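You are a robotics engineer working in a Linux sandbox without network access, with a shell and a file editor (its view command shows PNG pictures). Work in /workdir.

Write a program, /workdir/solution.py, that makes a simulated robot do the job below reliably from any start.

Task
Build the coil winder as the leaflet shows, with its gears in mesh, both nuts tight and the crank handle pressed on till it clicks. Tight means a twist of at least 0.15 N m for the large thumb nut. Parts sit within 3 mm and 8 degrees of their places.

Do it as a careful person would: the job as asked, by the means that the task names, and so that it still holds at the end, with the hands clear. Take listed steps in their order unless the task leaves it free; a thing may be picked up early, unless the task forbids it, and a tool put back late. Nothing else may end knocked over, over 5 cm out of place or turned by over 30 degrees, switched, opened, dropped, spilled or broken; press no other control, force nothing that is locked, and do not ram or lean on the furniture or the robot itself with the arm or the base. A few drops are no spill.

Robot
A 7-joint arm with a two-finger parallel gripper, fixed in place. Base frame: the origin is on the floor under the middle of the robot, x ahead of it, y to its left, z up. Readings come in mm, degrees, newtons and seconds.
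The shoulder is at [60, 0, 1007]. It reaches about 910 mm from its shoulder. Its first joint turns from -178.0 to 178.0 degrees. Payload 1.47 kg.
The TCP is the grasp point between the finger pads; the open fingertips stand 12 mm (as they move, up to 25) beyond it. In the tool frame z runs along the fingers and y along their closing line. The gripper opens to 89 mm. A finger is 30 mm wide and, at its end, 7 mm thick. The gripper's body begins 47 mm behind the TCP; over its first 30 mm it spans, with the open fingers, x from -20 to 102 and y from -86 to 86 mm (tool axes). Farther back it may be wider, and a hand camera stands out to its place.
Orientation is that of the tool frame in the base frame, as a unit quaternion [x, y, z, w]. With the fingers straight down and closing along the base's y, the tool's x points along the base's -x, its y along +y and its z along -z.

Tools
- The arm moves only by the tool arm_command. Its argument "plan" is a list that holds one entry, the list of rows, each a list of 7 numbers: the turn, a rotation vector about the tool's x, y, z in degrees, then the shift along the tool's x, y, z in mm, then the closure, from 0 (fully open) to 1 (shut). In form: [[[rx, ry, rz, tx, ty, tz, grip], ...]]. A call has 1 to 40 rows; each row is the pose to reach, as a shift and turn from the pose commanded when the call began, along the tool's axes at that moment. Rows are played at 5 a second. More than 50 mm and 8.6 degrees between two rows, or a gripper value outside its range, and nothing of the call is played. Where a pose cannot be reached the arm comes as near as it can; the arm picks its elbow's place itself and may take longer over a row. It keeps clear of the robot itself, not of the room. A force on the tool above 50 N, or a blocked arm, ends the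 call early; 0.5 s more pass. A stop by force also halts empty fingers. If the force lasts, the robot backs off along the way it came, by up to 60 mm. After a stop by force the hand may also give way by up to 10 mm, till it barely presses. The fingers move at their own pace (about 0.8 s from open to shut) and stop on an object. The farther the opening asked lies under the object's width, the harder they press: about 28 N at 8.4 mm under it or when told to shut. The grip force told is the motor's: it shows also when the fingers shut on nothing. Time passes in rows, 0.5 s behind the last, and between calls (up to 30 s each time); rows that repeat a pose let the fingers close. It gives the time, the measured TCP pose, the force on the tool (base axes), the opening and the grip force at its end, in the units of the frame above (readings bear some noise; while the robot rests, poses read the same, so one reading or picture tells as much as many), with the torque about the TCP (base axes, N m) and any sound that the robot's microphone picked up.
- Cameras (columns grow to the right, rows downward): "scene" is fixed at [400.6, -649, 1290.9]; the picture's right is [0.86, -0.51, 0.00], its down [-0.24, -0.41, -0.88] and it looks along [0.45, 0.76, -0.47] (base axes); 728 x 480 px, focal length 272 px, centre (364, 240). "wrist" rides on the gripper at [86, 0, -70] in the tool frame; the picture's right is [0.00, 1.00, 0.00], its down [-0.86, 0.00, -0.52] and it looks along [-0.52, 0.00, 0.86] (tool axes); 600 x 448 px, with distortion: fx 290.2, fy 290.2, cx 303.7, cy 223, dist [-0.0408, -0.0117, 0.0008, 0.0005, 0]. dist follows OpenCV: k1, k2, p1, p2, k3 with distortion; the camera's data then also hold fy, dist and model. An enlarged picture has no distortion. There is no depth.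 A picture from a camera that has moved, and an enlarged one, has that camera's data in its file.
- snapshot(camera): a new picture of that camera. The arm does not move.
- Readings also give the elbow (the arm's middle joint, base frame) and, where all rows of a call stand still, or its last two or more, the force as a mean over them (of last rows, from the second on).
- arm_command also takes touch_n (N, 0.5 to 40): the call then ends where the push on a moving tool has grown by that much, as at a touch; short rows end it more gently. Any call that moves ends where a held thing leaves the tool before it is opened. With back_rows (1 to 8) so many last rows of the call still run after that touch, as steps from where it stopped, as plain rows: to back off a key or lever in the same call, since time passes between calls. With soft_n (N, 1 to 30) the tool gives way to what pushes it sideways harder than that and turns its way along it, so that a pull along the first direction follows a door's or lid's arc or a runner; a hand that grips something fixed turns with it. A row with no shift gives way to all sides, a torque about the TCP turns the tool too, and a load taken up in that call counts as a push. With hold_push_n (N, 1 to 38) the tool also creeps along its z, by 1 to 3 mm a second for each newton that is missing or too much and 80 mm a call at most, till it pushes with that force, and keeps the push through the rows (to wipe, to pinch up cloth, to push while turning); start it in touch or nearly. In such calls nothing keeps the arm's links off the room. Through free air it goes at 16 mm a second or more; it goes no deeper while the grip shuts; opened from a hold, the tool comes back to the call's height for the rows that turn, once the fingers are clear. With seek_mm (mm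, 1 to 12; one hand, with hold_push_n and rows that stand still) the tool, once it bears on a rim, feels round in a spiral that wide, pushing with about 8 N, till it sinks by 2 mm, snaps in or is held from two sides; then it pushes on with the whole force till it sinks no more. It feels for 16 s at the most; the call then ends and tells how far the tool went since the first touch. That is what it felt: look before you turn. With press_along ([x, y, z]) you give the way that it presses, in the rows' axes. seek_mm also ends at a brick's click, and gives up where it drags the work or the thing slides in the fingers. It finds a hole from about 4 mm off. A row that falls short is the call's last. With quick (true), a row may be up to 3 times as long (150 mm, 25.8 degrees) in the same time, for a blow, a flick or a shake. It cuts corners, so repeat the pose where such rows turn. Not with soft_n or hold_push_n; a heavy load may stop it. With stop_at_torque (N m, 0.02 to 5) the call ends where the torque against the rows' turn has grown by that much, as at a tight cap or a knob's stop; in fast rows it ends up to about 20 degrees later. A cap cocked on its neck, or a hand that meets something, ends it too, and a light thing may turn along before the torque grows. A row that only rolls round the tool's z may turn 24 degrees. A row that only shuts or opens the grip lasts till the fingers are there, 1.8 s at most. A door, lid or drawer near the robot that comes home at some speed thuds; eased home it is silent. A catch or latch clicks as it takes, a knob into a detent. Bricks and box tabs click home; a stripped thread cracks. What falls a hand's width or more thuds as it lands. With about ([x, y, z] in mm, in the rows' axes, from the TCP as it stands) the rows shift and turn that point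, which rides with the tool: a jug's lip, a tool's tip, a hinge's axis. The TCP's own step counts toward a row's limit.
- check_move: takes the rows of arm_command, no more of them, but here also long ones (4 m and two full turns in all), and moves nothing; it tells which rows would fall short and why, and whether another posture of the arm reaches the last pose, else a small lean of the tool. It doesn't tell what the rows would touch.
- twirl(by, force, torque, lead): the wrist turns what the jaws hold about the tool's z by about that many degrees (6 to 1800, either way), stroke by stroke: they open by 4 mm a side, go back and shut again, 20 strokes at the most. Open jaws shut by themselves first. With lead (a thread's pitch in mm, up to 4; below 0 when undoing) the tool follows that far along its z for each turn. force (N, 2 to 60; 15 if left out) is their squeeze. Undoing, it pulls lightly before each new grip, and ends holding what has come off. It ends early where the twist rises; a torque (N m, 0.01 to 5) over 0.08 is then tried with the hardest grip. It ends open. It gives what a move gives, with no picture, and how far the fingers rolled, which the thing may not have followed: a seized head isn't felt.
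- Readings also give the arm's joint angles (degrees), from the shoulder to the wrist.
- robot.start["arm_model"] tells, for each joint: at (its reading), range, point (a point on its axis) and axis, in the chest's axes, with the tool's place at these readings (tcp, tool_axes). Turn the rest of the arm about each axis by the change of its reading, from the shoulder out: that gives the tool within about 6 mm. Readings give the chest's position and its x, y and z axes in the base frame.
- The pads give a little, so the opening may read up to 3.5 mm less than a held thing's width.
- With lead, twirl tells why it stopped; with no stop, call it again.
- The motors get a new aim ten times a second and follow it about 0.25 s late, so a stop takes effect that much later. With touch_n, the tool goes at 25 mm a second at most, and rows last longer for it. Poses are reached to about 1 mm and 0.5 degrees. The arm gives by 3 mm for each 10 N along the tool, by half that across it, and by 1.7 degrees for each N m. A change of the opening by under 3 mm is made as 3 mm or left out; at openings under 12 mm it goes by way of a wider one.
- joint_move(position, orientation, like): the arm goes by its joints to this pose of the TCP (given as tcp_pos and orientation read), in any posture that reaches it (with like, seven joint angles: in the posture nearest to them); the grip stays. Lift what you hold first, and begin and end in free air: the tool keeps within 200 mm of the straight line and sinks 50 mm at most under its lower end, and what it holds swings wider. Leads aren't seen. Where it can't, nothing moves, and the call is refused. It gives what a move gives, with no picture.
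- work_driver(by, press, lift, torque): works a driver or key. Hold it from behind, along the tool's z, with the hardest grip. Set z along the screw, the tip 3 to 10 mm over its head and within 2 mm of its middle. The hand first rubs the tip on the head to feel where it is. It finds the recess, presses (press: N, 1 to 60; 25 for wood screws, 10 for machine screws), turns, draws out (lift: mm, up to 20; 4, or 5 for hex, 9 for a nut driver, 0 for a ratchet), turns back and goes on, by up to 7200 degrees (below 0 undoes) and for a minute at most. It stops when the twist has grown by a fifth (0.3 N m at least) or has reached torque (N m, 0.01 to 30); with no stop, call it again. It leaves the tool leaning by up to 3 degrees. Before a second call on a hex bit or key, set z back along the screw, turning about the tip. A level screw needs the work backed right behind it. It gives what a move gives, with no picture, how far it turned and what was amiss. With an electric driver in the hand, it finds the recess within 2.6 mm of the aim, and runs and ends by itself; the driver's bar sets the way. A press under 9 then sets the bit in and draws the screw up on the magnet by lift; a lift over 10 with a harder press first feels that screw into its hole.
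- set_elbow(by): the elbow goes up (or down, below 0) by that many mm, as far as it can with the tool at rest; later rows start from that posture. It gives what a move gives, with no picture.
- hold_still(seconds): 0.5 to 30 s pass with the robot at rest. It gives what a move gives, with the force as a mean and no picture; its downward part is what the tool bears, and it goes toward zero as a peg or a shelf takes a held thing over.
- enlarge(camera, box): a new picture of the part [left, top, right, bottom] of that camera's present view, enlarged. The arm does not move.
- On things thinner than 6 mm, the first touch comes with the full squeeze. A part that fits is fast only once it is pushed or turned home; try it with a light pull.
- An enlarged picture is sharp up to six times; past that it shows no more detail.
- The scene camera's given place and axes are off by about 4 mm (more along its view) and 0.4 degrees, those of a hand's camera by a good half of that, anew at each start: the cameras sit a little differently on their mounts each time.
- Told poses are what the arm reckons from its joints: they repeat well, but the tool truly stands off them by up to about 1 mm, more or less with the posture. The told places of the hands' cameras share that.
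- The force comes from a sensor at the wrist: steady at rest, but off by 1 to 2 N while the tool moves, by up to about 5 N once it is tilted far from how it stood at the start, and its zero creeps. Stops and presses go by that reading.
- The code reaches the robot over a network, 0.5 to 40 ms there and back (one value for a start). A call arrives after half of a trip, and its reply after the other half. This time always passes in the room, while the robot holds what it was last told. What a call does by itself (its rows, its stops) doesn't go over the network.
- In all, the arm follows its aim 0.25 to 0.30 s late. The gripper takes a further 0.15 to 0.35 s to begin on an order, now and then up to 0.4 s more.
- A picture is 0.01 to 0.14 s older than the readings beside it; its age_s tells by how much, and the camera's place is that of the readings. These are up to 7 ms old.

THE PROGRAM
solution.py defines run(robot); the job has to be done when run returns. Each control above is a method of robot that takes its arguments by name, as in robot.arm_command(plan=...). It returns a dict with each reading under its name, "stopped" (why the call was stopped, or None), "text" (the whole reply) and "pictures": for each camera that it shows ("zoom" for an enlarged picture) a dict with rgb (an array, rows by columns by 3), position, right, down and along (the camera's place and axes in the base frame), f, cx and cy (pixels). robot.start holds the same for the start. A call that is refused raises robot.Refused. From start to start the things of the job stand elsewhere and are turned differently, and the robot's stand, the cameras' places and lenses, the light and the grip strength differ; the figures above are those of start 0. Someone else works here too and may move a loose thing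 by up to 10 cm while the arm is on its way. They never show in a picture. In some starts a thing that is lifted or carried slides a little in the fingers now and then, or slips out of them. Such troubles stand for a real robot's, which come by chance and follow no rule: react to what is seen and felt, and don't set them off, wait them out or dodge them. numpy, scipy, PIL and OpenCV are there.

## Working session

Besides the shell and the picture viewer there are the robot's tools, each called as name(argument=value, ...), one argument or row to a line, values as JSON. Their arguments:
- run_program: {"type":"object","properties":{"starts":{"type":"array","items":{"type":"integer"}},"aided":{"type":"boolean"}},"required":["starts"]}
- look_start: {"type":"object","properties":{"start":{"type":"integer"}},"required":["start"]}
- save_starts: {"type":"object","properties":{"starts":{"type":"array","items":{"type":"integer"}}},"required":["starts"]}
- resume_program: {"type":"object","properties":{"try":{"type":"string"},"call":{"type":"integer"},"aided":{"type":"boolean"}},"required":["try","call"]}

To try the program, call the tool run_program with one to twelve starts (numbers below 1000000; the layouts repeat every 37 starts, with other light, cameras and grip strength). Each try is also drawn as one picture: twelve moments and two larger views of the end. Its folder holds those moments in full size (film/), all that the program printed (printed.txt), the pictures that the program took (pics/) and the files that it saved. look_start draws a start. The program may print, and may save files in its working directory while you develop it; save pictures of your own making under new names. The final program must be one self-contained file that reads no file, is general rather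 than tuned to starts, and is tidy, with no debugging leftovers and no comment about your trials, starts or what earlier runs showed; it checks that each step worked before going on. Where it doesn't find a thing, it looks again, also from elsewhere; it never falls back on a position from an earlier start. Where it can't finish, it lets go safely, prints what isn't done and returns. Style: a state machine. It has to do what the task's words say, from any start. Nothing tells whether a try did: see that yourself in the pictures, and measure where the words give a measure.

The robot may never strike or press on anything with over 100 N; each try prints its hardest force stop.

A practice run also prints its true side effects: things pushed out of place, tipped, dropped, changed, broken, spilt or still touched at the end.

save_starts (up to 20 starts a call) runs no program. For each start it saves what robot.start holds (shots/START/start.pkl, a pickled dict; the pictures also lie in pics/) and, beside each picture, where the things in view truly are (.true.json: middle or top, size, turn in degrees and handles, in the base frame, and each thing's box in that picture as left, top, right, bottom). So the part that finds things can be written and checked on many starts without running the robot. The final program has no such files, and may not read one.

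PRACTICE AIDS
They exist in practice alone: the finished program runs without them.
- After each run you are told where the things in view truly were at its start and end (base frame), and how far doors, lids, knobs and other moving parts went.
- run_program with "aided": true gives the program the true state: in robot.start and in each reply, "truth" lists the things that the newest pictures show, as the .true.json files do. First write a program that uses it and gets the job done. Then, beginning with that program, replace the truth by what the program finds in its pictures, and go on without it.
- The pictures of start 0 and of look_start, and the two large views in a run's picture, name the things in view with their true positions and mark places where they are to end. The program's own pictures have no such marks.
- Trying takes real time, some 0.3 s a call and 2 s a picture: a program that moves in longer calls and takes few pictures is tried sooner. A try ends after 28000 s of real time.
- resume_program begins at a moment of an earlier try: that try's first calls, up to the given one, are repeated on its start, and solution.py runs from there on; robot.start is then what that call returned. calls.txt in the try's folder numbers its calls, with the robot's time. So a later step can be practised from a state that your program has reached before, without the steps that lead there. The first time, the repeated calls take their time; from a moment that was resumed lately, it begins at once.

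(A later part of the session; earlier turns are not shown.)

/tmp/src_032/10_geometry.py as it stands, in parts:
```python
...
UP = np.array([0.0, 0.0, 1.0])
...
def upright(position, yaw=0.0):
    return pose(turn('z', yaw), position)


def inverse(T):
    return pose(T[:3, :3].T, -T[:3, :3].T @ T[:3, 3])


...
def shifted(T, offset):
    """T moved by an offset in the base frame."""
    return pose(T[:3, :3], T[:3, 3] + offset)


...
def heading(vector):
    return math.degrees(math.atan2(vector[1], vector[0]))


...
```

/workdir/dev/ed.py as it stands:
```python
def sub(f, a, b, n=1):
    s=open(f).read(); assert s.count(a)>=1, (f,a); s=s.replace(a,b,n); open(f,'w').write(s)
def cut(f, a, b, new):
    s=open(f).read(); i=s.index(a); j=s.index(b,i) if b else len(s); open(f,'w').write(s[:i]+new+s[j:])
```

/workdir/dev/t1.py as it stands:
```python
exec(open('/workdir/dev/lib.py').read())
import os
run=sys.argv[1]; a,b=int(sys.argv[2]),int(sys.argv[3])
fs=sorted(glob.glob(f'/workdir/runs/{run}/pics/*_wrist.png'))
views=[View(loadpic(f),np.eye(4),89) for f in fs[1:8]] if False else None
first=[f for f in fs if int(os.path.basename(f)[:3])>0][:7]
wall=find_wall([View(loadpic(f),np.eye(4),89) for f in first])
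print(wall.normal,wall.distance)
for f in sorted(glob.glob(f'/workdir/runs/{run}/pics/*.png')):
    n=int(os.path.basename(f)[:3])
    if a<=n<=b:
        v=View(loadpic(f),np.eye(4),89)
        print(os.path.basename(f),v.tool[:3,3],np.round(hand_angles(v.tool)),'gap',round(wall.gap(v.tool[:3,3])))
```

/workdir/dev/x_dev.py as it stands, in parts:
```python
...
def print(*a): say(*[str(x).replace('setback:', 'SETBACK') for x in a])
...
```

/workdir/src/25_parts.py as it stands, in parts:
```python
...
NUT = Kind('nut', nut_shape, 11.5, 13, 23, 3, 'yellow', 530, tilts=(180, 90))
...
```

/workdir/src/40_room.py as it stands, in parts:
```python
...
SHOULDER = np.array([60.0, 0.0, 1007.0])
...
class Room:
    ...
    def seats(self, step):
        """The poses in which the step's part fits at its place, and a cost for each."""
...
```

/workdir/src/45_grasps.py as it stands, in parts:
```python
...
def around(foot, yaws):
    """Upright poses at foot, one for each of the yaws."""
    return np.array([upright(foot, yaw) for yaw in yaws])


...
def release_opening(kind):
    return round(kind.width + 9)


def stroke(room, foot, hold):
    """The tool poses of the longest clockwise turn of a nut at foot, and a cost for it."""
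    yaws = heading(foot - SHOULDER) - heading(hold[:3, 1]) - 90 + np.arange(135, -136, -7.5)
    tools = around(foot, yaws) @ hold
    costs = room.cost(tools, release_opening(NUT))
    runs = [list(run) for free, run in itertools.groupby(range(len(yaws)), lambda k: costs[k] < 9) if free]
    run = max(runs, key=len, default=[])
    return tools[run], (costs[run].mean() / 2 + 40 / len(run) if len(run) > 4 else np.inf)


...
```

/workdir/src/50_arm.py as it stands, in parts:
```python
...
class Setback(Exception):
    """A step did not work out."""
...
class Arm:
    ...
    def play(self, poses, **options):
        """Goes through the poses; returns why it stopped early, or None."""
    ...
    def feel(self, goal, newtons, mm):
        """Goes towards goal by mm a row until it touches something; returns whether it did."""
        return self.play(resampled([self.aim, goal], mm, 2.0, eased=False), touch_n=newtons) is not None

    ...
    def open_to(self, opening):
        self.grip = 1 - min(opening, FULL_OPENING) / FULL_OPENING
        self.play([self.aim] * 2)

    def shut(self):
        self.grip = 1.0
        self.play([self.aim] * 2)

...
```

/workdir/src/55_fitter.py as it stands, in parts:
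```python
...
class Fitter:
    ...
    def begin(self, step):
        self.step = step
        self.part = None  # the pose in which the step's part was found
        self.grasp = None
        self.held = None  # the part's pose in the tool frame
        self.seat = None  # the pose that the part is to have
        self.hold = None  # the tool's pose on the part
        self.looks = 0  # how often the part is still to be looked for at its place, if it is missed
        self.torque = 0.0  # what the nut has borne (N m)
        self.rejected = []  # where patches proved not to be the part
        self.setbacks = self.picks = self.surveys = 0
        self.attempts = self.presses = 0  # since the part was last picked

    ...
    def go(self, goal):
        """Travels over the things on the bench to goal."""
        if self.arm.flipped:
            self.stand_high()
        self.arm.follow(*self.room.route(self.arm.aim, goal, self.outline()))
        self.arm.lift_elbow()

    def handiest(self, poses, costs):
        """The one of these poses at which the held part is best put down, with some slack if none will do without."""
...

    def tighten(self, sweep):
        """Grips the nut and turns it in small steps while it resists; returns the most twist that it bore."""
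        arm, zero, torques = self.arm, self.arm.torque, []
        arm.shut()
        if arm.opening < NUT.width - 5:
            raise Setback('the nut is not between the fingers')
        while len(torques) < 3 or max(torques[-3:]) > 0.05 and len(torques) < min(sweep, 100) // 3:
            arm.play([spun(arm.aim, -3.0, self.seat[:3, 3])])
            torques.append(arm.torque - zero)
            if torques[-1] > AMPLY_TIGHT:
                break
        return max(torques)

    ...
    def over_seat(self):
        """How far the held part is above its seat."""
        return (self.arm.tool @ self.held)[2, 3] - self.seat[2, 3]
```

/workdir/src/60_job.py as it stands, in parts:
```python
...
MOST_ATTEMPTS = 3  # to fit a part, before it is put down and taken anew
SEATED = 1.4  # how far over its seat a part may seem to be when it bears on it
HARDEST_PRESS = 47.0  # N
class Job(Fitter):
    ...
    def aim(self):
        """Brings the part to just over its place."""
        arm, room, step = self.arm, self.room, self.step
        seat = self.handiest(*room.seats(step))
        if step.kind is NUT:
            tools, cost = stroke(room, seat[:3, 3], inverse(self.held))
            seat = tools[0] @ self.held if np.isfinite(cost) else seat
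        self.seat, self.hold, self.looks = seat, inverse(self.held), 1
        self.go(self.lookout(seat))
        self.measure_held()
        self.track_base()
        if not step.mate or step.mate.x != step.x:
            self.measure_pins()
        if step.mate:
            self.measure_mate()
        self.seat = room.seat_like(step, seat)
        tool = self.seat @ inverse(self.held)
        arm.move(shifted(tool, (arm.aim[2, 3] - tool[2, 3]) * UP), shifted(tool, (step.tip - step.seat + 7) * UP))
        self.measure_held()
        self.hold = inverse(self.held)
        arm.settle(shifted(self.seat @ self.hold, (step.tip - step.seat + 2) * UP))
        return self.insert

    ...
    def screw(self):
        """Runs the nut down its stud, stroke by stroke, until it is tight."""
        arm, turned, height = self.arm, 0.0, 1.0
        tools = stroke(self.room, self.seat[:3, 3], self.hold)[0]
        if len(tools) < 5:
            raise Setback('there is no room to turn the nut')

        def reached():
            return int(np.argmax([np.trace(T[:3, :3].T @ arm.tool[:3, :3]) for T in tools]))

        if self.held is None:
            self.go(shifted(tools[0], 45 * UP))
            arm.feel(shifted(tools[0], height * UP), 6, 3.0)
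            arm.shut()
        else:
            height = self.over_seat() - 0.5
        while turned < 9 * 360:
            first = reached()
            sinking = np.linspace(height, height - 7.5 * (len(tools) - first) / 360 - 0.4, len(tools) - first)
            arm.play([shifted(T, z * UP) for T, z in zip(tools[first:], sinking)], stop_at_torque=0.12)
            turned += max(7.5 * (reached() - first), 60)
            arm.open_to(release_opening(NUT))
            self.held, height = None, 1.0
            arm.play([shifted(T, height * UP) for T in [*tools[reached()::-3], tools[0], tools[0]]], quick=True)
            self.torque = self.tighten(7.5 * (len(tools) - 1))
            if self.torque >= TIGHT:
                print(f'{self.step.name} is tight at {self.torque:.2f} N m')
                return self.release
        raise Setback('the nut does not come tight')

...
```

```bash
cd /workdir; python3 dev/t1.py 042_start67 20 60 | cut -c1-90; python3 dev/t1.py 042_start71 255 760 | cut -c1-90; grep -n -i -E 'refus|row' runs/042_start71/calls.txt | head
```

```text
[ 1. -0.  0.] 726.0
020_wrist.png [ 709.38 -115.32 1045.7 ] [ 0. 20.] gap 16
023_zoom.png [498.24 202.58 839.15] [-110.   -0.] gap 229
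026_zoom.png [498.44 202.17 839.67] [ 0. -0.] gap 228
029_zoom.png [498.06 202.47 839.81] [110.   0.] gap 229
032_wrist.png [530.03 406.26 834.78] [-1. -0.] gap 198
033_zoom.png [530.03 406.15 834.88] [-1. -0.] gap 198
039_zoom.png [530.28 404.71 769.21] [-0.  0.] gap 197
042_zoom.png [530.18 405.   834.91] [-0. -0.] gap 198
045_zoom.png [415.75 135.12 835.69] [15. -0.] gap 311
046_wrist.png [415.75 135.22 835.69] [15. -0.] gap 311
047_zoom.png [415.76 135.22 835.68] [15. -0.] gap 311
053_wrist.png [476.2  170.06 823.43] [14. -0.] gap 251
055_wrist.png [475.45 170.6  828.21] [-32.  -0.] gap 251
056_zoom.png [475.44 170.59 828.11] [-32.  -0.] gap 251
[ 1. -0.  0.] 625.0
255_zoom.png [458.97 245.66 821.71] [-26.  12.] gap 167
262_wrist.png [459.27 245.57 839.14] [-27.  12.] gap 167
263_zoom.png [459.26 245.56 839.05] [-27.  12.] gap 167
264_zoom.png [459.26 245.55 839.05] [-27.  12.] gap 167
266_wrist.png [322.51 277.26 822.5 ] [-7. -0.] gap 304
267_zoom.png [322.6  277.28 822.58] [-7. -0.] gap 304
271_zoom.png [322.91 274.86 757.37] [4. 0.] gap 303
274_zoom.png [323.26 275.67 823.03] [4. 0.] gap 303
277_zoom.png [580.62 234.04 830.01] [137.   0.] gap 45
278_wrist.png [580.62 234.04 830.01] [137.   0.] gap 45
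279_zoom.png [580.51 234.03 830.11] [137.   0.] gap 46
281_zoom.png [566.88 255.27 815.49] [139.   0.] gap 59
289_zoom.png [567.39 309.97 830.59] [-110.    0.] gap 59
290_wrist.png [567.39 309.97 830.59] [-110.    0.] gap 59
291_zoom.png [567.37 309.96 830.48] [-110.    0.] gap 59
293_zoom.png [566.71 253.08 816.19] [-102.    1.] gap 59
691_wrist.png [568.05 253.41 827.57] [-114.    1.] gap 58
694_wrist.png [567.18 253.63 847.29] [133.   0.] gap 59
695_zoom.png [567.17 253.61 847.29] [133.   0.] gap 59
```

View /workdir/runs/042_start67/film.png

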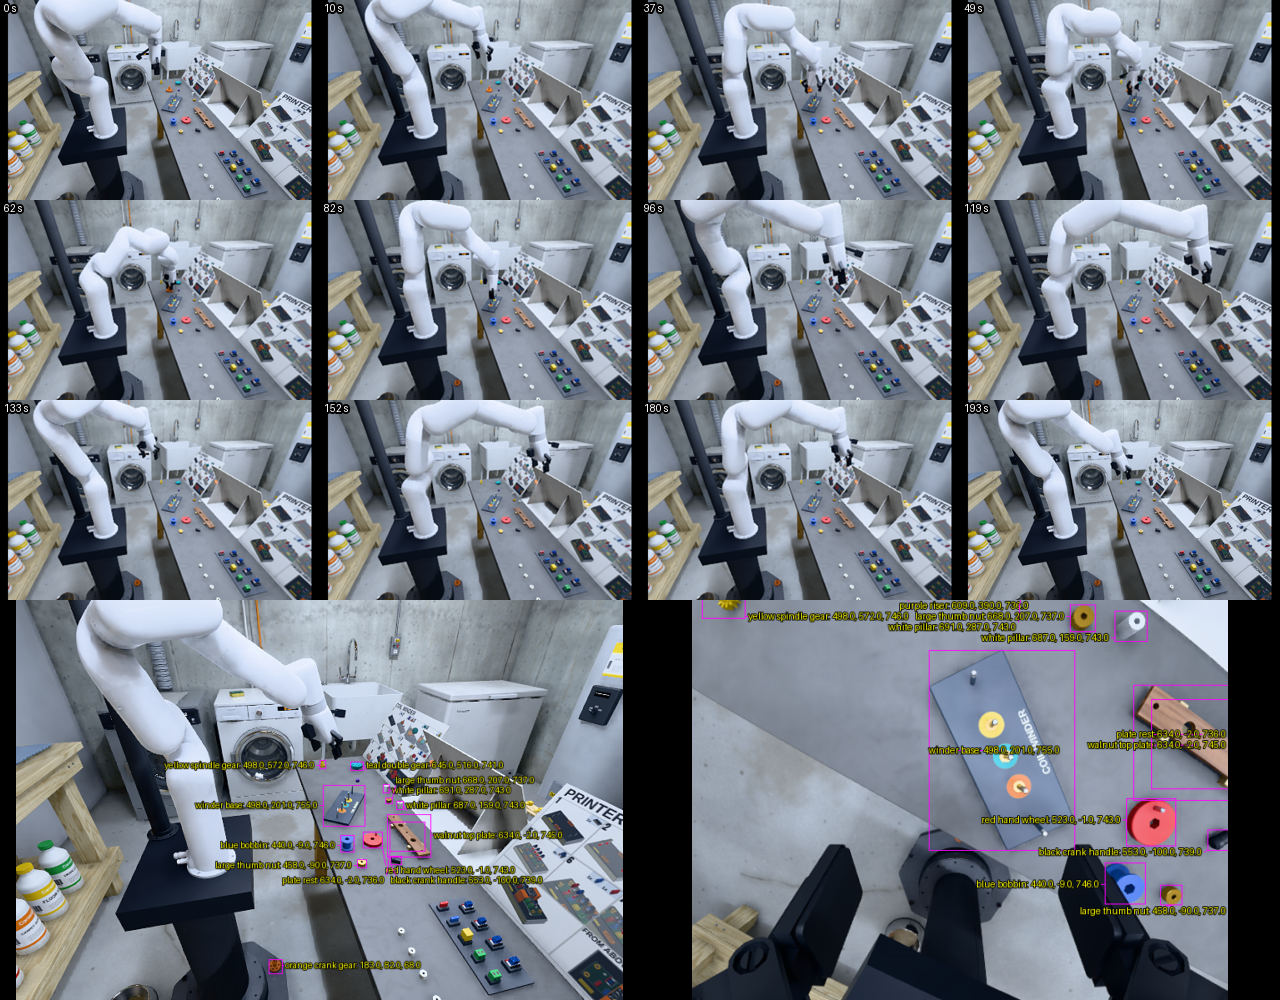

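```bash
cd /workdir && python3 - <<'E'
exec(open('/workdir/dev/ed.py').read())
G='/workdir/src/45_grasps.py'; F='/workdir/src/55_fitter.py'; J='/workdir/src/60_job.py'
sub(G,'''    """The tool poses of the longest clockwise turn of a nut at foot, and a cost for it."""
    yaws = heading(foot - SHOULDER) - heading(hold[:3, 1]) - 90 + np.arange(135, -136, -7.5)
    tools = around(foot, yaws) @ hold
    costs = room.cost(tools, release_opening(NUT))
''','''    """The yaws of the longest clockwise turn that the hand can give a nut at foot, and a cost for it."""
    yaws = heading(foot - SHOULDER) - heading(hold[:3, 1]) - 90 + np.arange(135, -136, -7.5)
    costs = room.cost(around(foot, yaws) @ hold, release_opening(NUT))
''')
sub(G,"    return tools[run], (costs[run]","    return yaws[run], (costs[run]")
sub(F,'''        self.torque = 0.0  # what the nut has borne (N m)
''','''        self.stroke = None  # the yaws through which the nut is turned at a time
        self.torque = 0.0  # what the nut has borne (N m)
''')
sub(F,'''    def tighten(self, sweep):
''','''    def plan_stroke(self, foot):
        """Chooses the stroke by which to turn the nut at foot."""
        self.stroke = stroke(self.room, foot, self.hold)[0]
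        if len(self.stroke) < 3:
            self.attempts = math.inf
            raise Setback('there is no room to turn the nut')

    def tighten(self, sweep):
''')
sub(J,'''        seat = self.handiest(*room.seats(step))
        if step.kind is NUT:
            tools, cost = stroke(room, seat[:3, 3], inverse(self.held))
            seat = tools[0] @ self.held if np.isfinite(cost) else seat
        self.seat, self.hold, self.looks = seat, inverse(self.held), 1
''','''        seat, self.hold = self.handiest(*room.seats(step)), inverse(self.held)
        if step.kind is NUT:
            self.plan_stroke(seat[:3, 3])
            seat = upright(seat[:3, 3], self.stroke[0])
        self.seat, self.looks = seat, 1
''')
cut(J,'''        arm, turned, height = self.arm, 0.0, 1.0
''','''            arm.open_to(release_opening(NUT))
''','''        arm, foot, height = self.arm, self.seat[:3, 3], 1.0
        if self.held is None:
            self.plan_stroke(foot)
        tools, sweep = around(foot, self.stroke) @ self.hold, np.ptp(self.stroke)

        def reached():
            return int(np.argmax([np.trace(T[:3, :3].T @ arm.tool[:3, :3]) for T in tools]))

        if self.held is None:
            self.go(shifted(tools[0], 45 * UP))
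            arm.feel(shifted(tools[0], height * UP), 6, 3.0)
            arm.shut()
        else:
            height = self.over_seat() - 0.5
        for _ in range(math.ceil(MOST_TURNS * 360 / sweep)):
            first = reached()
            sinking = np.linspace(height, height - 7.5 * (len(tools) - first) / 360 - 0.4, len(tools) - first)
            arm.play([shifted(T, z * UP) for T, z in zip(tools[first:], sinking)], stop_at_torque=0.12)
''')
sub(J,"self.tighten(7.5 * (len(tools) - 1))","self.tighten(sweep)")
sub(J,'''SEATED = 1.4''','''MOST_TURNS = 10  # of a nut, before it is looked at again
SEATED = 1.4''')
E
sed -n '/def screw/,/def release/p' src/60_job.py; dev/build.sh
for r in 042_start71 040_start34; do python3 - $r <<'E'
import sys,re
L=[l.split() for l in open(f'/workdir/runs/{sys.argv[1]}/calls.txt')]
# longest runs of calls without a picture = screwing
runs=[];a=None
for l in L:
    if len(l)<4: continue
    if l[3]=='arm_command':
        a=a or l; b=l
    elif a:
        if int(b[0])-int(a[0])>30: runs.append((a[0],b[0],round(float(b[1])-float(a[1]))))
        a=None
print(sys.argv[1],runs)
E
done
```

```text
    def screw(self):
        """Runs the nut down its stud, stroke by stroke, until it is tight."""
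        arm, foot, height = self.arm, self.seat[:3, 3], 1.0
        if self.held is None:
            self.plan_stroke(foot)
        tools, sweep = around(foot, self.stroke) @ self.hold, np.ptp(self.stroke)

        def reached():
            return int(np.argmax([np.trace(T[:3, :3].T @ arm.tool[:3, :3]) for T in tools]))

        if self.held is None:
            self.go(shifted(tools[0], 45 * UP))
            arm.feel(shifted(tools[0], height * UP), 6, 3.0)
            arm.shut()
        else:
            height = self.over_seat() - 0.5
        for _ in range(math.ceil(MOST_TURNS * 360 / sweep)):
            first = reached()
            sinking = np.linspace(height, height - 7.5 * (len(tools) - first) / 360 - 0.4, len(tools) - first)
            arm.play([shifted(T, z * UP) for T, z in zip(tools[first:], sinking)], stop_at_torque=0.12)
            arm.open_to(release_opening(NUT))
            self.held, height = None, 1.0
            arm.play([shifted(T, height * UP) for T in [*tools[reached()::-3], tools[0], tools[0]]], quick=True)
            self.torque = self.tighten(sweep)
            if self.torque >= TIGHT:
                print(f'{self.step.name} is tight at {self.torque:.2f} N m')
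                return self.release
        raise Setback('the nut does not come tight')

    def release(self):
2159 solution.py
042_start71 [('257', '638', 436), ('645', '778', 155), ('796', '854', 135)]
040_start34 [('241', '510', 337), ('530', '587', 135)]
```

```bash
cd /workdir && md5sum solution.py; cp solution.py keep/solution_043.py; rm -rf keep/src_043; cp -r src keep/src_043; awk 'length>120' solution.py | wc -l
```

```text
e5fd6ecc95280ae11d36bbc76567e630  solution.py
0
```

run_program(
  starts=[108,145,185,186,187,188,189,190,191,192,193,194],
)

```text
start 108: the program ran to its end; ended at 1349 s after 858 calls; force stops 0; side effects: none; picture: runs/043_start108/film.png
truly, at the start (base frame, mm): winder base middle [480.0, 248.0, 755.0], turned -175.0 degrees; orange crank gear middle [481.0, 133.0, 752.0], turned -121.0 degrees; teal double gear middle [365.0, 585.0, 741.0], turned -122.0 degrees; purple riser middle [314.0, 428.0, 736.0], turned -83.0 degrees; yellow spindle gear middle [487.0, 462.0, 746.0], turned -95.0 degrees; walnut top plate middle [560.0, -12.0, 745.0], turned -94.0 degrees; white pillar middle [552.0, 378.0, 743.0], turned -88.0 degrees; white pillar middle [506.0, 620.0, 743.0], turned -88.0 degrees; red hand wheel middle [462.0, -127.0, 743.0], turned -13.0 degrees; blue bobbin middle [421.0, -43.0, 746.0], turned -34.0 degrees; large thumb nut middle [323.0, 276.0, 737.0], turned -158.0 degrees; large thumb nut middle [353.0, 61.0, 737.0], turned -148.0 degrees; black crank handle middle [348.0, 132.0, 739.0], turned -178.0 degrees
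truly, at the end (base frame, mm): winder base middle [479.0, 247.0, 755.0], turned -175.0 degrees; orange crank gear middle [518.0, 250.0, 766.0], turned -55.0 degrees; teal double gear middle [480.0, 247.0, 754.0], turned -166.0 degrees; yellow spindle gear middle [441.0, 244.0, 772.0], turned -136.0 degrees; walnut top plate middle [480.0, 248.0, 771.0], turned -175.0 degrees; white pillar middle [568.0, 255.0, 755.0], turned -24.0 degrees; white pillar middle [392.0, 240.0, 755.0], turned -43.0 degrees; red hand wheel middle [517.0, 250.0, 789.0], turned 5.0 degrees; blue bobbin middle [441.0, 243.0, 792.0], turned -16.0 degrees; large thumb nut middle [392.0, 240.0, 780.0], turned -45.0 degrees; large thumb nut middle [567.0, 255.0, 780.0], turned -2.0 degrees; black crank handle middle [537.0, 252.0, 802.0], turned -154.0 degrees; plate rest middle [560.0, -12.0, 736.0], turned -94.0 degrees; winder leaflet middle [719.0, 440.0, 863.0], turned -90.0 degrees; turntable leaflet middle [721.0, 15.0, 863.0], turned 90.0 degrees
the nut at the orange end is tight at 0.26 N m
the nut at the yellow end is tight at 0.31 N m
the handle has clicked home
the coil winder is built

start 145: the program ran to its end; ended at 1112 s after 701 calls; force stops 0; side effects: none; picture: runs/043_start145/film.png
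truly, at the start (base frame, mm): winder base middle [480.0, 248.0, 755.0], turned -175.0 degrees; orange crank gear middle [481.0, 133.0, 752.0], turned -121.0 degrees; teal double gear middle [365.0, 585.0, 741.0], turned -122.0 degrees; purple riser middle [314.0, 428.0, 736.0], turned -83.0 degrees; yellow spindle gear middle [487.0, 462.0, 746.0], turned -95.0 degrees; walnut top plate middle [560.0, -12.0, 745.0], turned -94.0 degrees; white pillar middle [552.0, 378.0, 743.0], turned -88.0 degrees; white pillar middle [506.0, 620.0, 743.0], turned -88.0 degrees; red hand wheel middle [462.0, -127.0, 743.0], turned -13.0 degrees; blue bobbin middle [421.0, -42.0, 746.0], turned -34.0 degrees; large thumb nut middle [323.0, 276.0, 737.0], turned -158.0 degrees; large thumb nut middle [353.0, 62.0, 737.0], turned -148.0 degrees; black crank handle middle [348.0, 133.0, 739.0], turned -178.0 degrees; plate rest middle [560.0, -12.0, 736.0], turned -94.0 degrees; turntable leaflet middle [721.0, 15.0, 863.0], turned 90.0 degrees
truly, at the end (base frame, mm): winder base middle [480.0, 248.0, 755.0], turned -175.0 degrees; orange crank gear middle [518.0, 251.0, 766.0], turned -55.0 degrees; teal double gear middle [480.0, 248.0, 754.0], turned -164.0 degrees; yellow spindle gear middle [442.0, 245.0, 772.0], turned -137.0 degrees; walnut top plate middle [480.0, 248.0, 771.0], turned -175.0 degrees; red hand wheel middle [518.0, 251.0, 789.0], turned 5.0 degrees; blue bobbin middle [441.0, 245.0, 792.0], turned -18.0 degrees; large thumb nut middle [567.0, 256.0, 780.0], turned -49.0 degrees; large thumb nut middle [392.0, 240.0, 780.0], turned 9.0 degrees; black crank handle middle [537.0, 253.0, 802.0], turned -152.0 degrees; plate rest middle [560.0, -12.0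, 736.0], turned -94.0 degrees; winder leaflet middle [719.0, 440.0, 863.0], turned -90.0 degrees; turntable leaflet middle [721.0, 15.0, 863.0], turned 90.0 degrees
the nut at the orange end is tight at 0.25 N m
the nut at the yellow end is tight at 0.30 N m
the handle has clicked home
the coil winder is built

start 185: the program ran to its end; ended at 857 s after 503 calls; force stops 0; side effects: none; picture: runs/043_start185/film.png
truly, at the start (base frame, mm): winder base middle [541.0, 340.0, 755.0], turned -95.0 degrees; orange crank gear middle [422.0, 670.0, 752.0], turned 165.0 degrees; teal double gear middle [399.0, 553.0, 741.0], turned -129.0 degrees; purple riser middle [455.0, 275.0, 736.0], turned -110.0 degrees; yellow spindle gear middle [490.0, 525.0, 746.0], turned -139.0 degrees; walnut top plate middle [597.0, 82.0, 745.0], turned -97.0 degrees; white pillar middle [452.0, 204.0, 743.0], turned -170.0 degrees; white pillar middle [635.0, 557.0, 743.0], turned -35.0 degrees; red hand wheel middle [427.0, 393.0, 743.0], turned -80.0 degrees; blue bobbin middle [372.0, 97.0, 746.0], turned -13.0 degrees; large thumb nut middle [552.0, 492.0, 737.0], turned 25.0 degrees; large thumb nut middle [480.0, 30.0, 737.0], turned -6.0 degrees; black crank handle middle [495.0, 167.0, 739.0], turned -103.0 degrees; plate rest middle [597.0, 82.0, 736.0], turned -97.0 degrees; red fuse middle [539.0, -170.0, 747.0], turned -90.0 degrees; turntable leaflet middle [771.0, 115.0, 863.0], turned 90.0 degrees
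truly, at the end (base frame, mm): winder base middle [540.0, 339.0, 755.0], turned -96.0 degrees; orange crank gear middle [544.0, 377.0, 766.0], turned 147.0 degrees; teal double gear middle [540.0, 339.0, 754.0], turned -107.0 degrees; yellow spindle gear middle [536.0, 301.0, 772.0], turned -102.0 degrees; walnut top plate middle [541.0, 339.0, 771.0], turned -96.0 degrees; white pillar middle [549.0, 426.0, 755.0], turned -165.0 degrees; white pillar middle [531.0, 252.0, 755.0], turned 50.0 degrees; red hand wheel middle [543.0, 377.0, 789.0], turned 28.0 degrees; blue bobbin middle [536.0, 301.0, 792.0], turned 78.0 degrees; large thumb nut middle [549.0, 426.0, 780.0], turned -147.0 degrees; large thumb nut middle [532.0, 251.0, 780.0], turned 143.0 degrees; black crank handle middle [561.0, 386.0, 802.0], turned -44.0 degrees; plate rest middle [597.0, 82.0, 736.0], turned -97.0 degrees; turntable leaflet middle [771.0, 115.0, 863.0], turned 90.0 degrees; winder leaflet middle [769.0, 540.0, 863.0], turned -90.0 degrees
the nut at the orange end is tight at 0.24 N m
the nut at the yellow end is tight at 0.28 N m
the handle has clicked home
the coil winder is built

start 186: the program ran to its end; ended at 950 s after 585 calls; force stops 0; side effects: none; picture: runs/043_start186/film.png
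truly, at the start (base frame, mm): winder base middle [510.0, 204.0, 755.0], turned -123.0 degrees; orange crank gear middle [187.0, 451.0, 752.0], turned 42.0 degrees; teal double gear middle [444.0, 320.0, 741.0], turned 26.0 degrees; purple riser middle [329.0, 507.0, 736.0], turned -166.0 degrees; yellow spindle gear middle [315.0, 455.0, 746.0], turned -113.0 degrees; walnut top plate middle [729.0, 125.0, 745.0], turned -41.0 degrees; white pillar middle [333.0, 343.0, 743.0], turned 89.0 degrees; white pillar middle [516.0, 378.0, 743.0], turned -94.0 degrees; red hand wheel middle [642.0, 94.0, 743.0], turned 139.0 degrees; blue bobbin middle [570.0, 39.0, 746.0], turned -63.0 degrees; large thumb nut middle [422.0, 406.0, 737.0], turned -16.0 degrees; large thumb nut middle [600.0, -47.0, 737.0], turned 169.0 degrees; black crank handle middle [702.0, 49.0, 739.0], turned 118.0 degrees; winder leaflet middle [512.0, 572.0, 863.0], turned -46.0 degrees
truly, at the end (base frame, mm): winder base middle [509.0, 205.0, 755.0], turned -124.0 degrees; orange crank gear middle [531.0, 236.0, 766.0], turned -5.0 degrees; teal double gear middle [509.0, 205.0, 754.0], turned 37.0 degrees; yellow spindle gear middle [488.0, 173.0, 772.0], turned -114.0 degrees; walnut top plate middle [509.0, 205.0, 771.0], turned 56.0 degrees; white pillar middle [460.0, 132.0, 755.0], turned 54.0 degrees; red hand wheel middle [530.0, 236.0, 789.0], turned 55.0 degrees; blue bobbin middle [488.0, 173.0, 792.0], turned 6.0 degrees; large thumb nut middle [558.0, 278.0, 780.0], turned -156.0 degrees; large thumb nut middle [460.0, 132.0, 780.0], turned -48.0 degrees; black crank handle middle [542.0, 252.0, 802.0], turned -116.0 degrees; plate rest middle [729.0, 125.0, 736.0], turned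 -41.0 degrees; turntable leaflet middle [818.0, 273.0, 863.0], turned 135.0 degrees; winder leaflet middle [512.0, 572.0, 863.0], turned -46.0 degrees
the nut at the orange end is tight at 0.27 N m
the nut at the yellow end is tight at 0.26 N m
setback: the arm stopped on its way: stopped in row 4: the held thing left the tool; the commanded pose is now the measured one
the handle has clicked home
the coil winder is built

start 187: the program ran to its end; ended at 861 s after 504 calls; force stops 0; side effects: none; picture: runs/043_start187/film.png
truly, at the start (base frame, mm): winder base middle [568.0, 217.0, 755.0], turned -96.0 degrees; orange crank gear middle [490.0, 407.0, 752.0], turned -112.0 degrees; teal double gear middle [601.0, 541.0, 741.0], turned -33.0 degrees; purple riser middle [365.0, 396.0, 736.0], turned 142.0 degrees; yellow spindle gear middle [407.0, 272.0, 746.0], turned 169.0 degrees; walnut top plate middle [597.0, -22.0, 745.0], turned -81.0 degrees; white pillar middle [450.0, 99.0, 743.0], turned -8.0 degrees; white pillar middle [411.0, 533.0, 743.0], turned 82.0 degrees; red hand wheel middle [498.0, -87.0, 743.0], turned 30.0 degrees; blue bobbin middle [390.0, -179.0, 746.0], turned -79.0 degrees; large thumb nut middle [452.0, 192.0, 737.0], turned 28.0 degrees; large thumb nut middle [414.0, -72.0, 737.0], turned 174.0 degrees; black crank handle middle [500.0, -3.0, 739.0], turned -127.0 degrees; plate rest middle [597.0, -22.0, 736.0], turned -81.0 degrees; turntable leaflet middle [771.0, -35.0, 863.0], turned 90.0 degrees
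truly, at the end (base frame, mm): winder base middle [567.0, 217.0, 755.0], turned -96.0 degrees; orange crank gear middle [571.0, 255.0, 766.0], turned -97.0 degrees; teal double gear middle [567.0, 217.0, 754.0], turned -36.0 degrees; yellow spindle gear middle [564.0, 179.0, 772.0], turned -137.0 degrees; walnut top plate middle [568.0, 217.0, 771.0], turned 84.0 degrees; red hand wheel middle [571.0, 255.0, 789.0], turned 83.0 degrees; blue bobbin middle [564.0, 179.0, 792.0], turned 43.0 degrees; large thumb nut middle [576.0, 305.0, 780.0], turned -143.0 degrees; large thumb nut middle [558.0, 129.0, 780.0], turned -32.0 degrees; black crank handle middle [574.0, 275.0, 802.0], turned -44.0 degrees; plate rest middle [597.0, -22.0, 736.0], turned -81.0 degrees; winder leaflet middle [769.0, 390.0, 863.0], turned -90.0 degrees; turntable leaflet middle [771.0, -35.0, 863.0], turned 90.0 degrees
setback: the arm stopped on its way: stopped in row 5: the held thing left the tool; the commanded pose is now the measured one
setback: the riser is not seen at its place
the nut at the orange end is tight at 0.24 N m
the nut at the yellow end is tight at 0.24 N m
the handle has clicked home
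the coil winder is built

start 188: the program ran to its end; ended at 1008 s after 671 calls; force stops 0; side effects: none; picture: runs/043_start188/film.png
truly, at the start (base frame, mm): winder base middle [689.0, 324.0, 755.0], turned -79.0 degrees; orange crank gear middle [562.0, 124.0, 752.0], turned -146.0 degrees; teal double gear middle [676.0, 527.0, 741.0], turned -73.0 degrees; purple riser middle [543.0, 461.0, 736.0], turned 35.0 degrees; yellow spindle gear middle [569.0, 307.0, 746.0], turned 150.0 degrees; walnut top plate middle [710.0, 89.0, 745.0], turned -85.0 degrees; white pillar middle [482.0, 301.0, 743.0], turned 54.0 degrees; white pillar middle [596.0, 377.0, 743.0], turned 85.0 degrees; red hand wheel middle [476.0, 375.0, 743.0], turned 0.0 degrees; blue bobbin middle [493.0, 217.0, 746.0], turned -9.0 degrees; large thumb nut middle [544.0, -44.0, 737.0], turned -127.0 degrees; large thumb nut middle [677.0, -69.0, 737.0], turned 32.0 degrees; black crank handle middle [590.0, 200.0, 739.0], turned -145.0 degrees; plate rest middle [710.0, 89.0, 736.0], turned -85.0 degrees; nylon standoff middle [520.0, -255.0, 736.0], turned -90.0 degrees; red fuse middle [639.0, -220.0, 747.0], turned -90.0 degrees
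truly, at the end (base frame, mm): winder base middle [681.0, 321.0, 755.0], turned -82.0 degrees; orange crank gear middle [675.0, 358.0, 766.0], turned -85.0 degrees; teal double gear middle [680.0, 320.0, 754.0], turned -49.0 degrees; yellow spindle gear middle [686.0, 283.0, 772.0], turned -179.0 degrees; walnut top plate middle [680.0, 320.0, 771.0], turned 98.0 degrees; red hand wheel middle [675.0, 358.0, 789.0], turned 94.0 degrees; blue bobbin middle [686.0, 283.0, 792.0], turned 61.0 degrees; large thumb nut middle [693.0, 233.0, 780.0], turned 23.0 degrees; large thumb nut middle [669.0, 408.0, 780.0], turned 128.0 degrees; black crank handle middle [674.0, 378.0, 802.0], turned -177.0 degrees; plate rest middle [710.0, 89.0, 736.0], turned -85.0 degrees; turntable leaflet middle [871.0, 65.0, 863.0], turned 90.0 degrees; winder leaflet middle [869.0, 490.0, 863.0], turned -90.0 degrees
setback: the plate is not seen between the fingers
the nut at the orange end is tight at 0.24 N m
the nut at the yellow end is tight at 0.27 N m
setback: the arm stopped on its way: stopped in row 5: the held thing left the tool; the commanded pose is now the measured one
the handle has clicked home
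the coil winder is built

start 189: the program ran to its end; ended at 948 s after 582 calls; force stops 0; side effects: none; picture: runs/043_start189/film.png
truly, at the start (base frame, mm): winder base middle [471.0, 269.0, 755.0], turned 141.0 degrees; orange crank gear middle [359.0, 578.0, 752.0], turned -33.0 degrees; teal double gear middle [448.0, 440.0, 741.0], turned -159.0 degrees; purple riser middle [551.0, 459.0, 736.0], turned 40.0 degrees; yellow spindle gear middle [488.0, 565.0, 746.0], turned 47.0 degrees; walnut top plate middle [569.0, -50.0, 745.0], turned -81.0 degrees; white pillar middle [570.0, 538.0, 743.0], turned -88.0 degrees; white pillar middle [591.0, 460.0, 743.0], turned 68.0 degrees; red hand wheel middle [480.0, -56.0, 743.0], turned 86.0 degrees; blue bobbin middle [354.0, -38.0, 746.0], turned 87.0 degrees; large thumb nut middle [321.0, 134.0, 737.0], turned 94.0 degrees; large thumb nut middle [298.0, 236.0, 737.0], turned -25.0 degrees; black crank handle middle [330.0, 78.0, 739.0], turned 102.0 degrees; plate rest middle [569.0, -50.0, 736.0], turned -81.0 degrees; red fuse middle [489.0, -270.0, 747.0], turned -90.0 degrees; stepper driver middle [541.0, -284.0, 749.0], turned -90.0 degrees
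truly, at the end (base frame, mm): winder base middle [471.0, 268.0, 755.0], turned 141.0 degrees; orange crank gear middle [500.0, 244.0, 766.0], turned -37.0 degrees; teal double gear middle [471.0, 268.0, 754.0], turned 110.0 degrees; yellow spindle gear middle [441.0, 293.0, 772.0], turned -5.0 degrees; walnut top plate middle [471.0, 269.0, 771.0], turned -39.0 degrees; red hand wheel middle [500.0, 245.0, 789.0], turned -37.0 degrees; blue bobbin middle [441.0, 293.0, 792.0], turned 116.0 degrees; large thumb nut middle [402.0, 324.0, 780.0], turned -122.0 degrees; large thumb nut middle [539.0, 213.0, 780.0], turned 84.0 degrees; black crank handle middle [516.0, 232.0, 802.0], turned 68.0 degrees; winder leaflet middle [719.0, 440.0, 863.0], turned -90.0 degrees; plate rest middle [569.0, -50.0, 736.0], turned -81.0 degrees; turntable leaflet middle [721.0, 15.0, 863.0], turned 90.0 degrees
the nut at the orange end is tight at 0.25 N m
the nut at the yellow end is tight at 0.28 N m
the handle has clicked home
the coil winder is built

start 190: the program ran to its end; ended at 953 s after 606 calls; force stops 0; side effects: none; picture: runs/043_start190/film.png
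truly, at the start (base frame, mm): winder base middle [580.0, 352.0, 755.0], turned 153.0 degrees; orange crank gear middle [385.0, 549.0, 752.0], turned 37.0 degrees; teal double gear middle [298.0, 595.0, 741.0], turned -47.0 degrees; purple riser middle [334.0, 421.0, 736.0], turned 171.0 degrees; yellow spindle gear middle [408.0, 262.0, 746.0], turned -20.0 degrees; walnut top plate middle [782.0, 209.0, 745.0], turned -42.0 degrees; white pillar middle [521.0, 266.0, 743.0], turned -65.0 degrees; white pillar middle [431.0, 355.0, 743.0], turned -110.0 degrees; red hand wheel middle [748.0, -24.0, 743.0], turned -29.0 degrees; blue bobbin middle [531.0, 117.0, 746.0], turned 135.0 degrees; large thumb nut middle [629.0, 86.0, 737.0], turned 55.0 degrees; large thumb nut middle [694.0, 149.0, 737.0], turned 33.0 degrees; black crank handle middle [661.0, 11.0, 739.0], turned 14.0 degrees; winder leaflet middle [586.0, 643.0, 863.0], turned -45.0 degrees
truly, at the end (base frame, mm): winder base middle [580.0, 352.0, 755.0], turned 153.0 degrees; orange crank gear middle [614.0, 335.0, 766.0], turned -25.0 degrees; teal double gear middle [580.0, 352.0, 754.0], turned -147.0 degrees; yellow spindle gear middle [546.0, 370.0, 772.0], turned -8.0 degrees; walnut top plate middle [580.0, 353.0, 771.0], turned -27.0 degrees; white pillar middle [502.0, 392.0, 755.0], turned -127.0 degrees; red hand wheel middle [614.0, 335.0, 789.0], turned -24.0 degrees; blue bobbin middle [546.0, 370.0, 792.0], turned 112.0 degrees; large thumb nut middle [502.0, 392.0, 780.0], turned -149.0 degrees; large thumb nut middle [658.0, 312.0, 780.0], turned -21.0 degrees; black crank handle middle [632.0, 327.0, 802.0], turned 99.0 degrees; plate rest middle [782.0, 210.0, 736.0],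 turned -42.0 degrees; winder leaflet middle [586.0, 643.0, 863.0], turned -45.0 degrees; turntable leaflet middle [888.0, 344.0, 863.0], turned 135.0 degrees
the nut at the orange end is tight at 0.26 N m
the nut at the yellow end is tight at 0.27 N m
the handle has clicked home
the coil winder is built

start 191: the program ran to its end; ended at 843 s after 487 calls; force stops 0; side effects: none; picture: runs/043_start191/film.png
truly, at the start (base frame, mm): winder base middle [275.0, 387.0, 755.0], turned -48.0 degrees; orange crank gear middle [358.0, 451.0, 752.0], turned -91.0 degrees; teal double gear middle [64.0, 538.0, 741.0], turned -126.0 degrees; purple riser middle [209.0, 578.0, 736.0], turned -107.0 degrees; yellow spindle gear middle [114.0, 677.0, 746.0], turned 103.0 degrees; walnut top plate middle [558.0, 312.0, 745.0], turned -47.0 degrees; white pillar middle [266.0, 550.0, 743.0], turned 18.0 degrees; white pillar middle [174.0, 652.0, 743.0], turned 93.0 degrees; red hand wheel middle [547.0, 38.0, 743.0], turned -54.0 degrees; blue bobbin middle [437.0, 421.0, 746.0], turned 46.0 degrees; large thumb nut middle [451.0, 260.0, 737.0], turned 95.0 degrees; large thumb nut middle [456.0, 67.0, 737.0], turned 85.0 degrees; black crank handle middle [560.0, 207.0, 739.0], turned -106.0 degrees
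truly, at the end (base frame, mm): winder base middle [275.0, 387.0, 755.0], turned -48.0 degrees; orange crank gear middle [249.0, 415.0, 766.0], turned -108.0 degrees; teal double gear middle [275.0, 387.0, 754.0], turned -99.0 degrees; yellow spindle gear middle [301.0, 358.0, 772.0], turned 90.0 degrees; walnut top plate middle [275.0, 387.0, 771.0], turned 132.0 degrees; red hand wheel middle [249.0, 415.0, 789.0], turned 132.0 degrees; blue bobbin middle [301.0, 358.0, 792.0], turned 30.0 degrees; large thumb nut middle [215.0, 452.0, 780.0], turned -98.0 degrees; large thumb nut middle [334.0, 322.0, 780.0], turned -110.0 degrees; black crank handle middle [236.0, 430.0, 802.0], turned -39.0 degrees; plate rest middle [558.0, 312.0, 736.0], turned -47.0 degrees; winder leaflet middle [374.0, 713.0, 863.0], turned -45.0 degrees
the nut at the orange end is tight at 0.26 N m
the nut at the yellow end is tight at 0.29 N m
the handle has clicked home
the coil winder is built

start 192: the program ran to its end; ended at 826 s after 482 calls; force stops 0; side effects: none; picture: runs/043_start192/film.png
truly, at the start (base frame, mm): winder base middle [507.0, 275.0, 755.0], turned -97.0 degrees; orange crank gear middle [371.0, 387.0, 752.0], turned -103.0 degrees; teal double gear middle [462.0, 560.0, 741.0], turned -106.0 degrees; yellow spindle gear middle [474.0, 481.0, 746.0], turned 160.0 degrees; walnut top plate middle [526.0, 31.0, 745.0], turned -85.0 degrees; white pillar middle [537.0, 538.0, 743.0], turned 44.0 degrees; white pillar middle [565.0, 468.0, 743.0], turned -37.0 degrees; red hand wheel middle [343.0, 273.0, 743.0], turned 12.0 degrees; blue bobbin middle [482.0, -116.0, 746.0], turned 20.0 degrees; large thumb nut middle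 [455.0, 73.0, 737.0], turned 142.0 degrees; large thumb nut middle [367.0, 165.0, 737.0], turned -63.0 degrees; black crank handle middle [408.0, 269.0, 739.0], turned 71.0 degrees
truly, at the end (base frame, mm): winder base middle [507.0, 274.0, 755.0], turned -97.0 degrees; orange crank gear middle [512.0, 312.0, 766.0], turned -98.0 degrees; teal double gear middle [507.0, 275.0, 754.0], turned -97.0 degrees; yellow spindle gear middle [503.0, 236.0, 772.0], turned 174.0 degrees; walnut top plate middle [507.0, 274.0, 771.0], turned 83.0 degrees; white pillar middle [497.0, 187.0, 755.0], turned -2.0 degrees; red hand wheel middle [512.0, 312.0, 789.0], turned 82.0 degrees; blue bobbin middle [503.0, 236.0, 792.0], turned 114.0 degrees; large thumb nut middle [518.0, 362.0, 780.0], turned -59.0 degrees; large thumb nut middle [496.0, 187.0, 780.0], turned 54.0 degrees; black crank handle middle [514.0, 332.0, 802.0], turned 43.0 degrees; plate rest middle [526.0, 31.0, 736.0], turned -85.0 degrees; turntable leaflet middle [721.0, 65.0, 863.0], turned 90.0 degrees; winder leaflet middle [719.0, 490.0, 863.0], turned -90.0 degrees
the nut at the orange end is tight at 0.24 N m
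the nut at the yellow end is tight at 0.27 N m
the handle has clicked home
the coil winder is built

start 193: the program ran to its end; ended at 862 s after 542 calls; force stops 0; side effects: none; picture: runs/043_start193/film.png
truly, at the start (base frame, mm): winder base middle [564.0, 415.0, 755.0], turned 81.0 degrees; orange crank gear middle [508.0, 668.0, 752.0], turned -97.0 degrees; teal double gear middle [603.0, 605.0, 741.0], turned -173.0 degrees; yellow spindle gear middle [388.0, 549.0, 746.0], turned 126.0 degrees; walnut top plate middle [617.0, 45.0, 745.0], turned -85.0 degrees; white pillar middle [535.0, 224.0, 743.0], turned -174.0 degrees; white pillar middle [423.0, 341.0, 743.0], turned -128.0 degrees; red hand wheel middle [407.0, 250.0, 743.0], turned 15.0 degrees; blue bobbin middle [449.0, 71.0, 746.0], turned -30.0 degrees; large thumb nut middle [513.0, 14.0, 737.0], turned -145.0 degrees; large thumb nut middle [470.0, 302.0, 737.0], turned -89.0 degrees; black crank handle middle [492.0, 213.0, 739.0], turned -128.0 degrees; red fuse middle [539.0, -170.0, 747.0], turned -90.0 degrees; nylon standoff middle [420.0, -205.0, 736.0], turned -90.0 degrees; blue fuse middle [539.0, -210.0, 747.0], turned -90.0 degrees; stepper driver middle [591.0, -184.0, 749.0], turned -90.0 degrees
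truly, at the end (base frame, mm): winder base middle [564.0, 415.0, 755.0], turned 81.0 degrees; orange crank gear middle [558.0, 378.0, 766.0], turned -156.0 degrees; teal double gear middle [564.0, 416.0, 754.0], turned -153.0 degrees; yellow spindle gear middle [570.0, 453.0, 772.0], turned 161.0 degrees; walnut top plate middle [565.0, 416.0, 771.0], turned 80.0 degrees; white pillar middle [550.0, 329.0, 755.0], turned -97.0 degrees; red hand wheel middle [558.0, 378.0, 789.0], turned -95.0 degrees; blue bobbin middle [571.0, 453.0, 792.0], turned 41.0 degrees; large thumb nut middle [578.0, 502.0, 780.0], turned 14.0 degrees; large thumb nut middle [550.0, 328.0, 780.0], turned 35.0 degrees; black crank handle middle [556.0, 358.0, 802.0], turned -90.0 degrees; winder leaflet middle [769.0, 540.0, 863.0], turned -90.0 degrees; turntable leaflet middle [771.0, 115.0, 863.0], turned 90.0 degrees; plate rest middle [617.0, 45.0, 736.0], turned -85.0 degrees
the nut at the orange end is tight at 0.25 N m
the nut at the yellow end is tight at 0.33 N m
the handle has clicked home
the coil winder is built

start 194: the program ran to its end; ended at 1258 s after 837 calls; force stops 0; side effects: none; picture: runs/043_start194/film.png
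truly, at the start (base frame, mm): winder base middle [506.0, 324.0, 755.0], turned -49.0 degrees; orange crank gear middle [306.0, 233.0, 752.0], turned -76.0 degrees; teal double gear middle [300.0, 424.0, 741.0], turned 134.0 degrees; purple riser middle [379.0, 281.0, 736.0], turned -36.0 degrees; yellow spindle gear middle [218.0, 464.0, 746.0], turned -176.0 degrees; walnut top plate middle [724.0, 161.0, 745.0], turned -52.0 degrees; white pillar middle [270.0, 506.0, 743.0], turned -113.0 degrees; white pillar middle [172.0, 368.0, 743.0], turned -37.0 degrees; red hand wheel middle [572.0, 133.0, 743.0], turned -85.0 degrees; blue bobbin middle [649.0, 70.0, 746.0], turned -102.0 degrees; large thumb nut middle [455.0, 44.0, 737.0], turned 22.0 degrees; large thumb nut middle [384.0, 201.0, 737.0], turned 102.0 degrees; black crank handle middle [745.0, -2.0, 739.0], turned 22.0 degrees; winder leaflet middle [515.0, 572.0, 863.0], turned -45.0 degrees; plate rest middle [724.0, 161.0, 736.0], turned -52.0 degrees; turntable leaflet middle [818.0, 273.0, 863.0], turned 135.0 degrees
truly, at the end (base frame, mm): winder base middle [505.0, 324.0, 755.0], turned -48.0 degrees; orange crank gear middle [480.0, 353.0, 766.0], turned -169.0 degrees; teal double gear middle [506.0, 324.0, 754.0], turned 33.0 degrees; yellow spindle gear middle [531.0, 295.0, 772.0], turned 77.0 degrees; walnut top plate middle [506.0, 324.0, 771.0], turned -49.0 degrees; white pillar middle [447.0, 389.0, 755.0], turned 98.0 degrees; red hand wheel middle [480.0, 352.0, 789.0], turned 130.0 degrees; blue bobbin middle [531.0, 295.0, 792.0], turned -162.0 degrees; large thumb nut middle [564.0, 258.0, 780.0], turned 6.0 degrees; large thumb nut middle [447.0, 390.0, 780.0], turned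 -122.0 degrees; black crank handle middle [467.0, 368.0, 802.0], turned 34.0 degrees; winder leaflet middle [515.0, 572.0, 863.0], turned -45.0 degrees; plate rest middle [724.0, 162.0, 736.0], turned -52.0 degrees; turntable leaflet middle [818.0, 273.0, 863.0], turned 135.0 degrees
the nut at the orange end is tight at 0.26 N m
setback: the nut is no longer there
the nut at the yellow end is tight at 0.31 N m
the handle has clicked home
the coil winder is built
```

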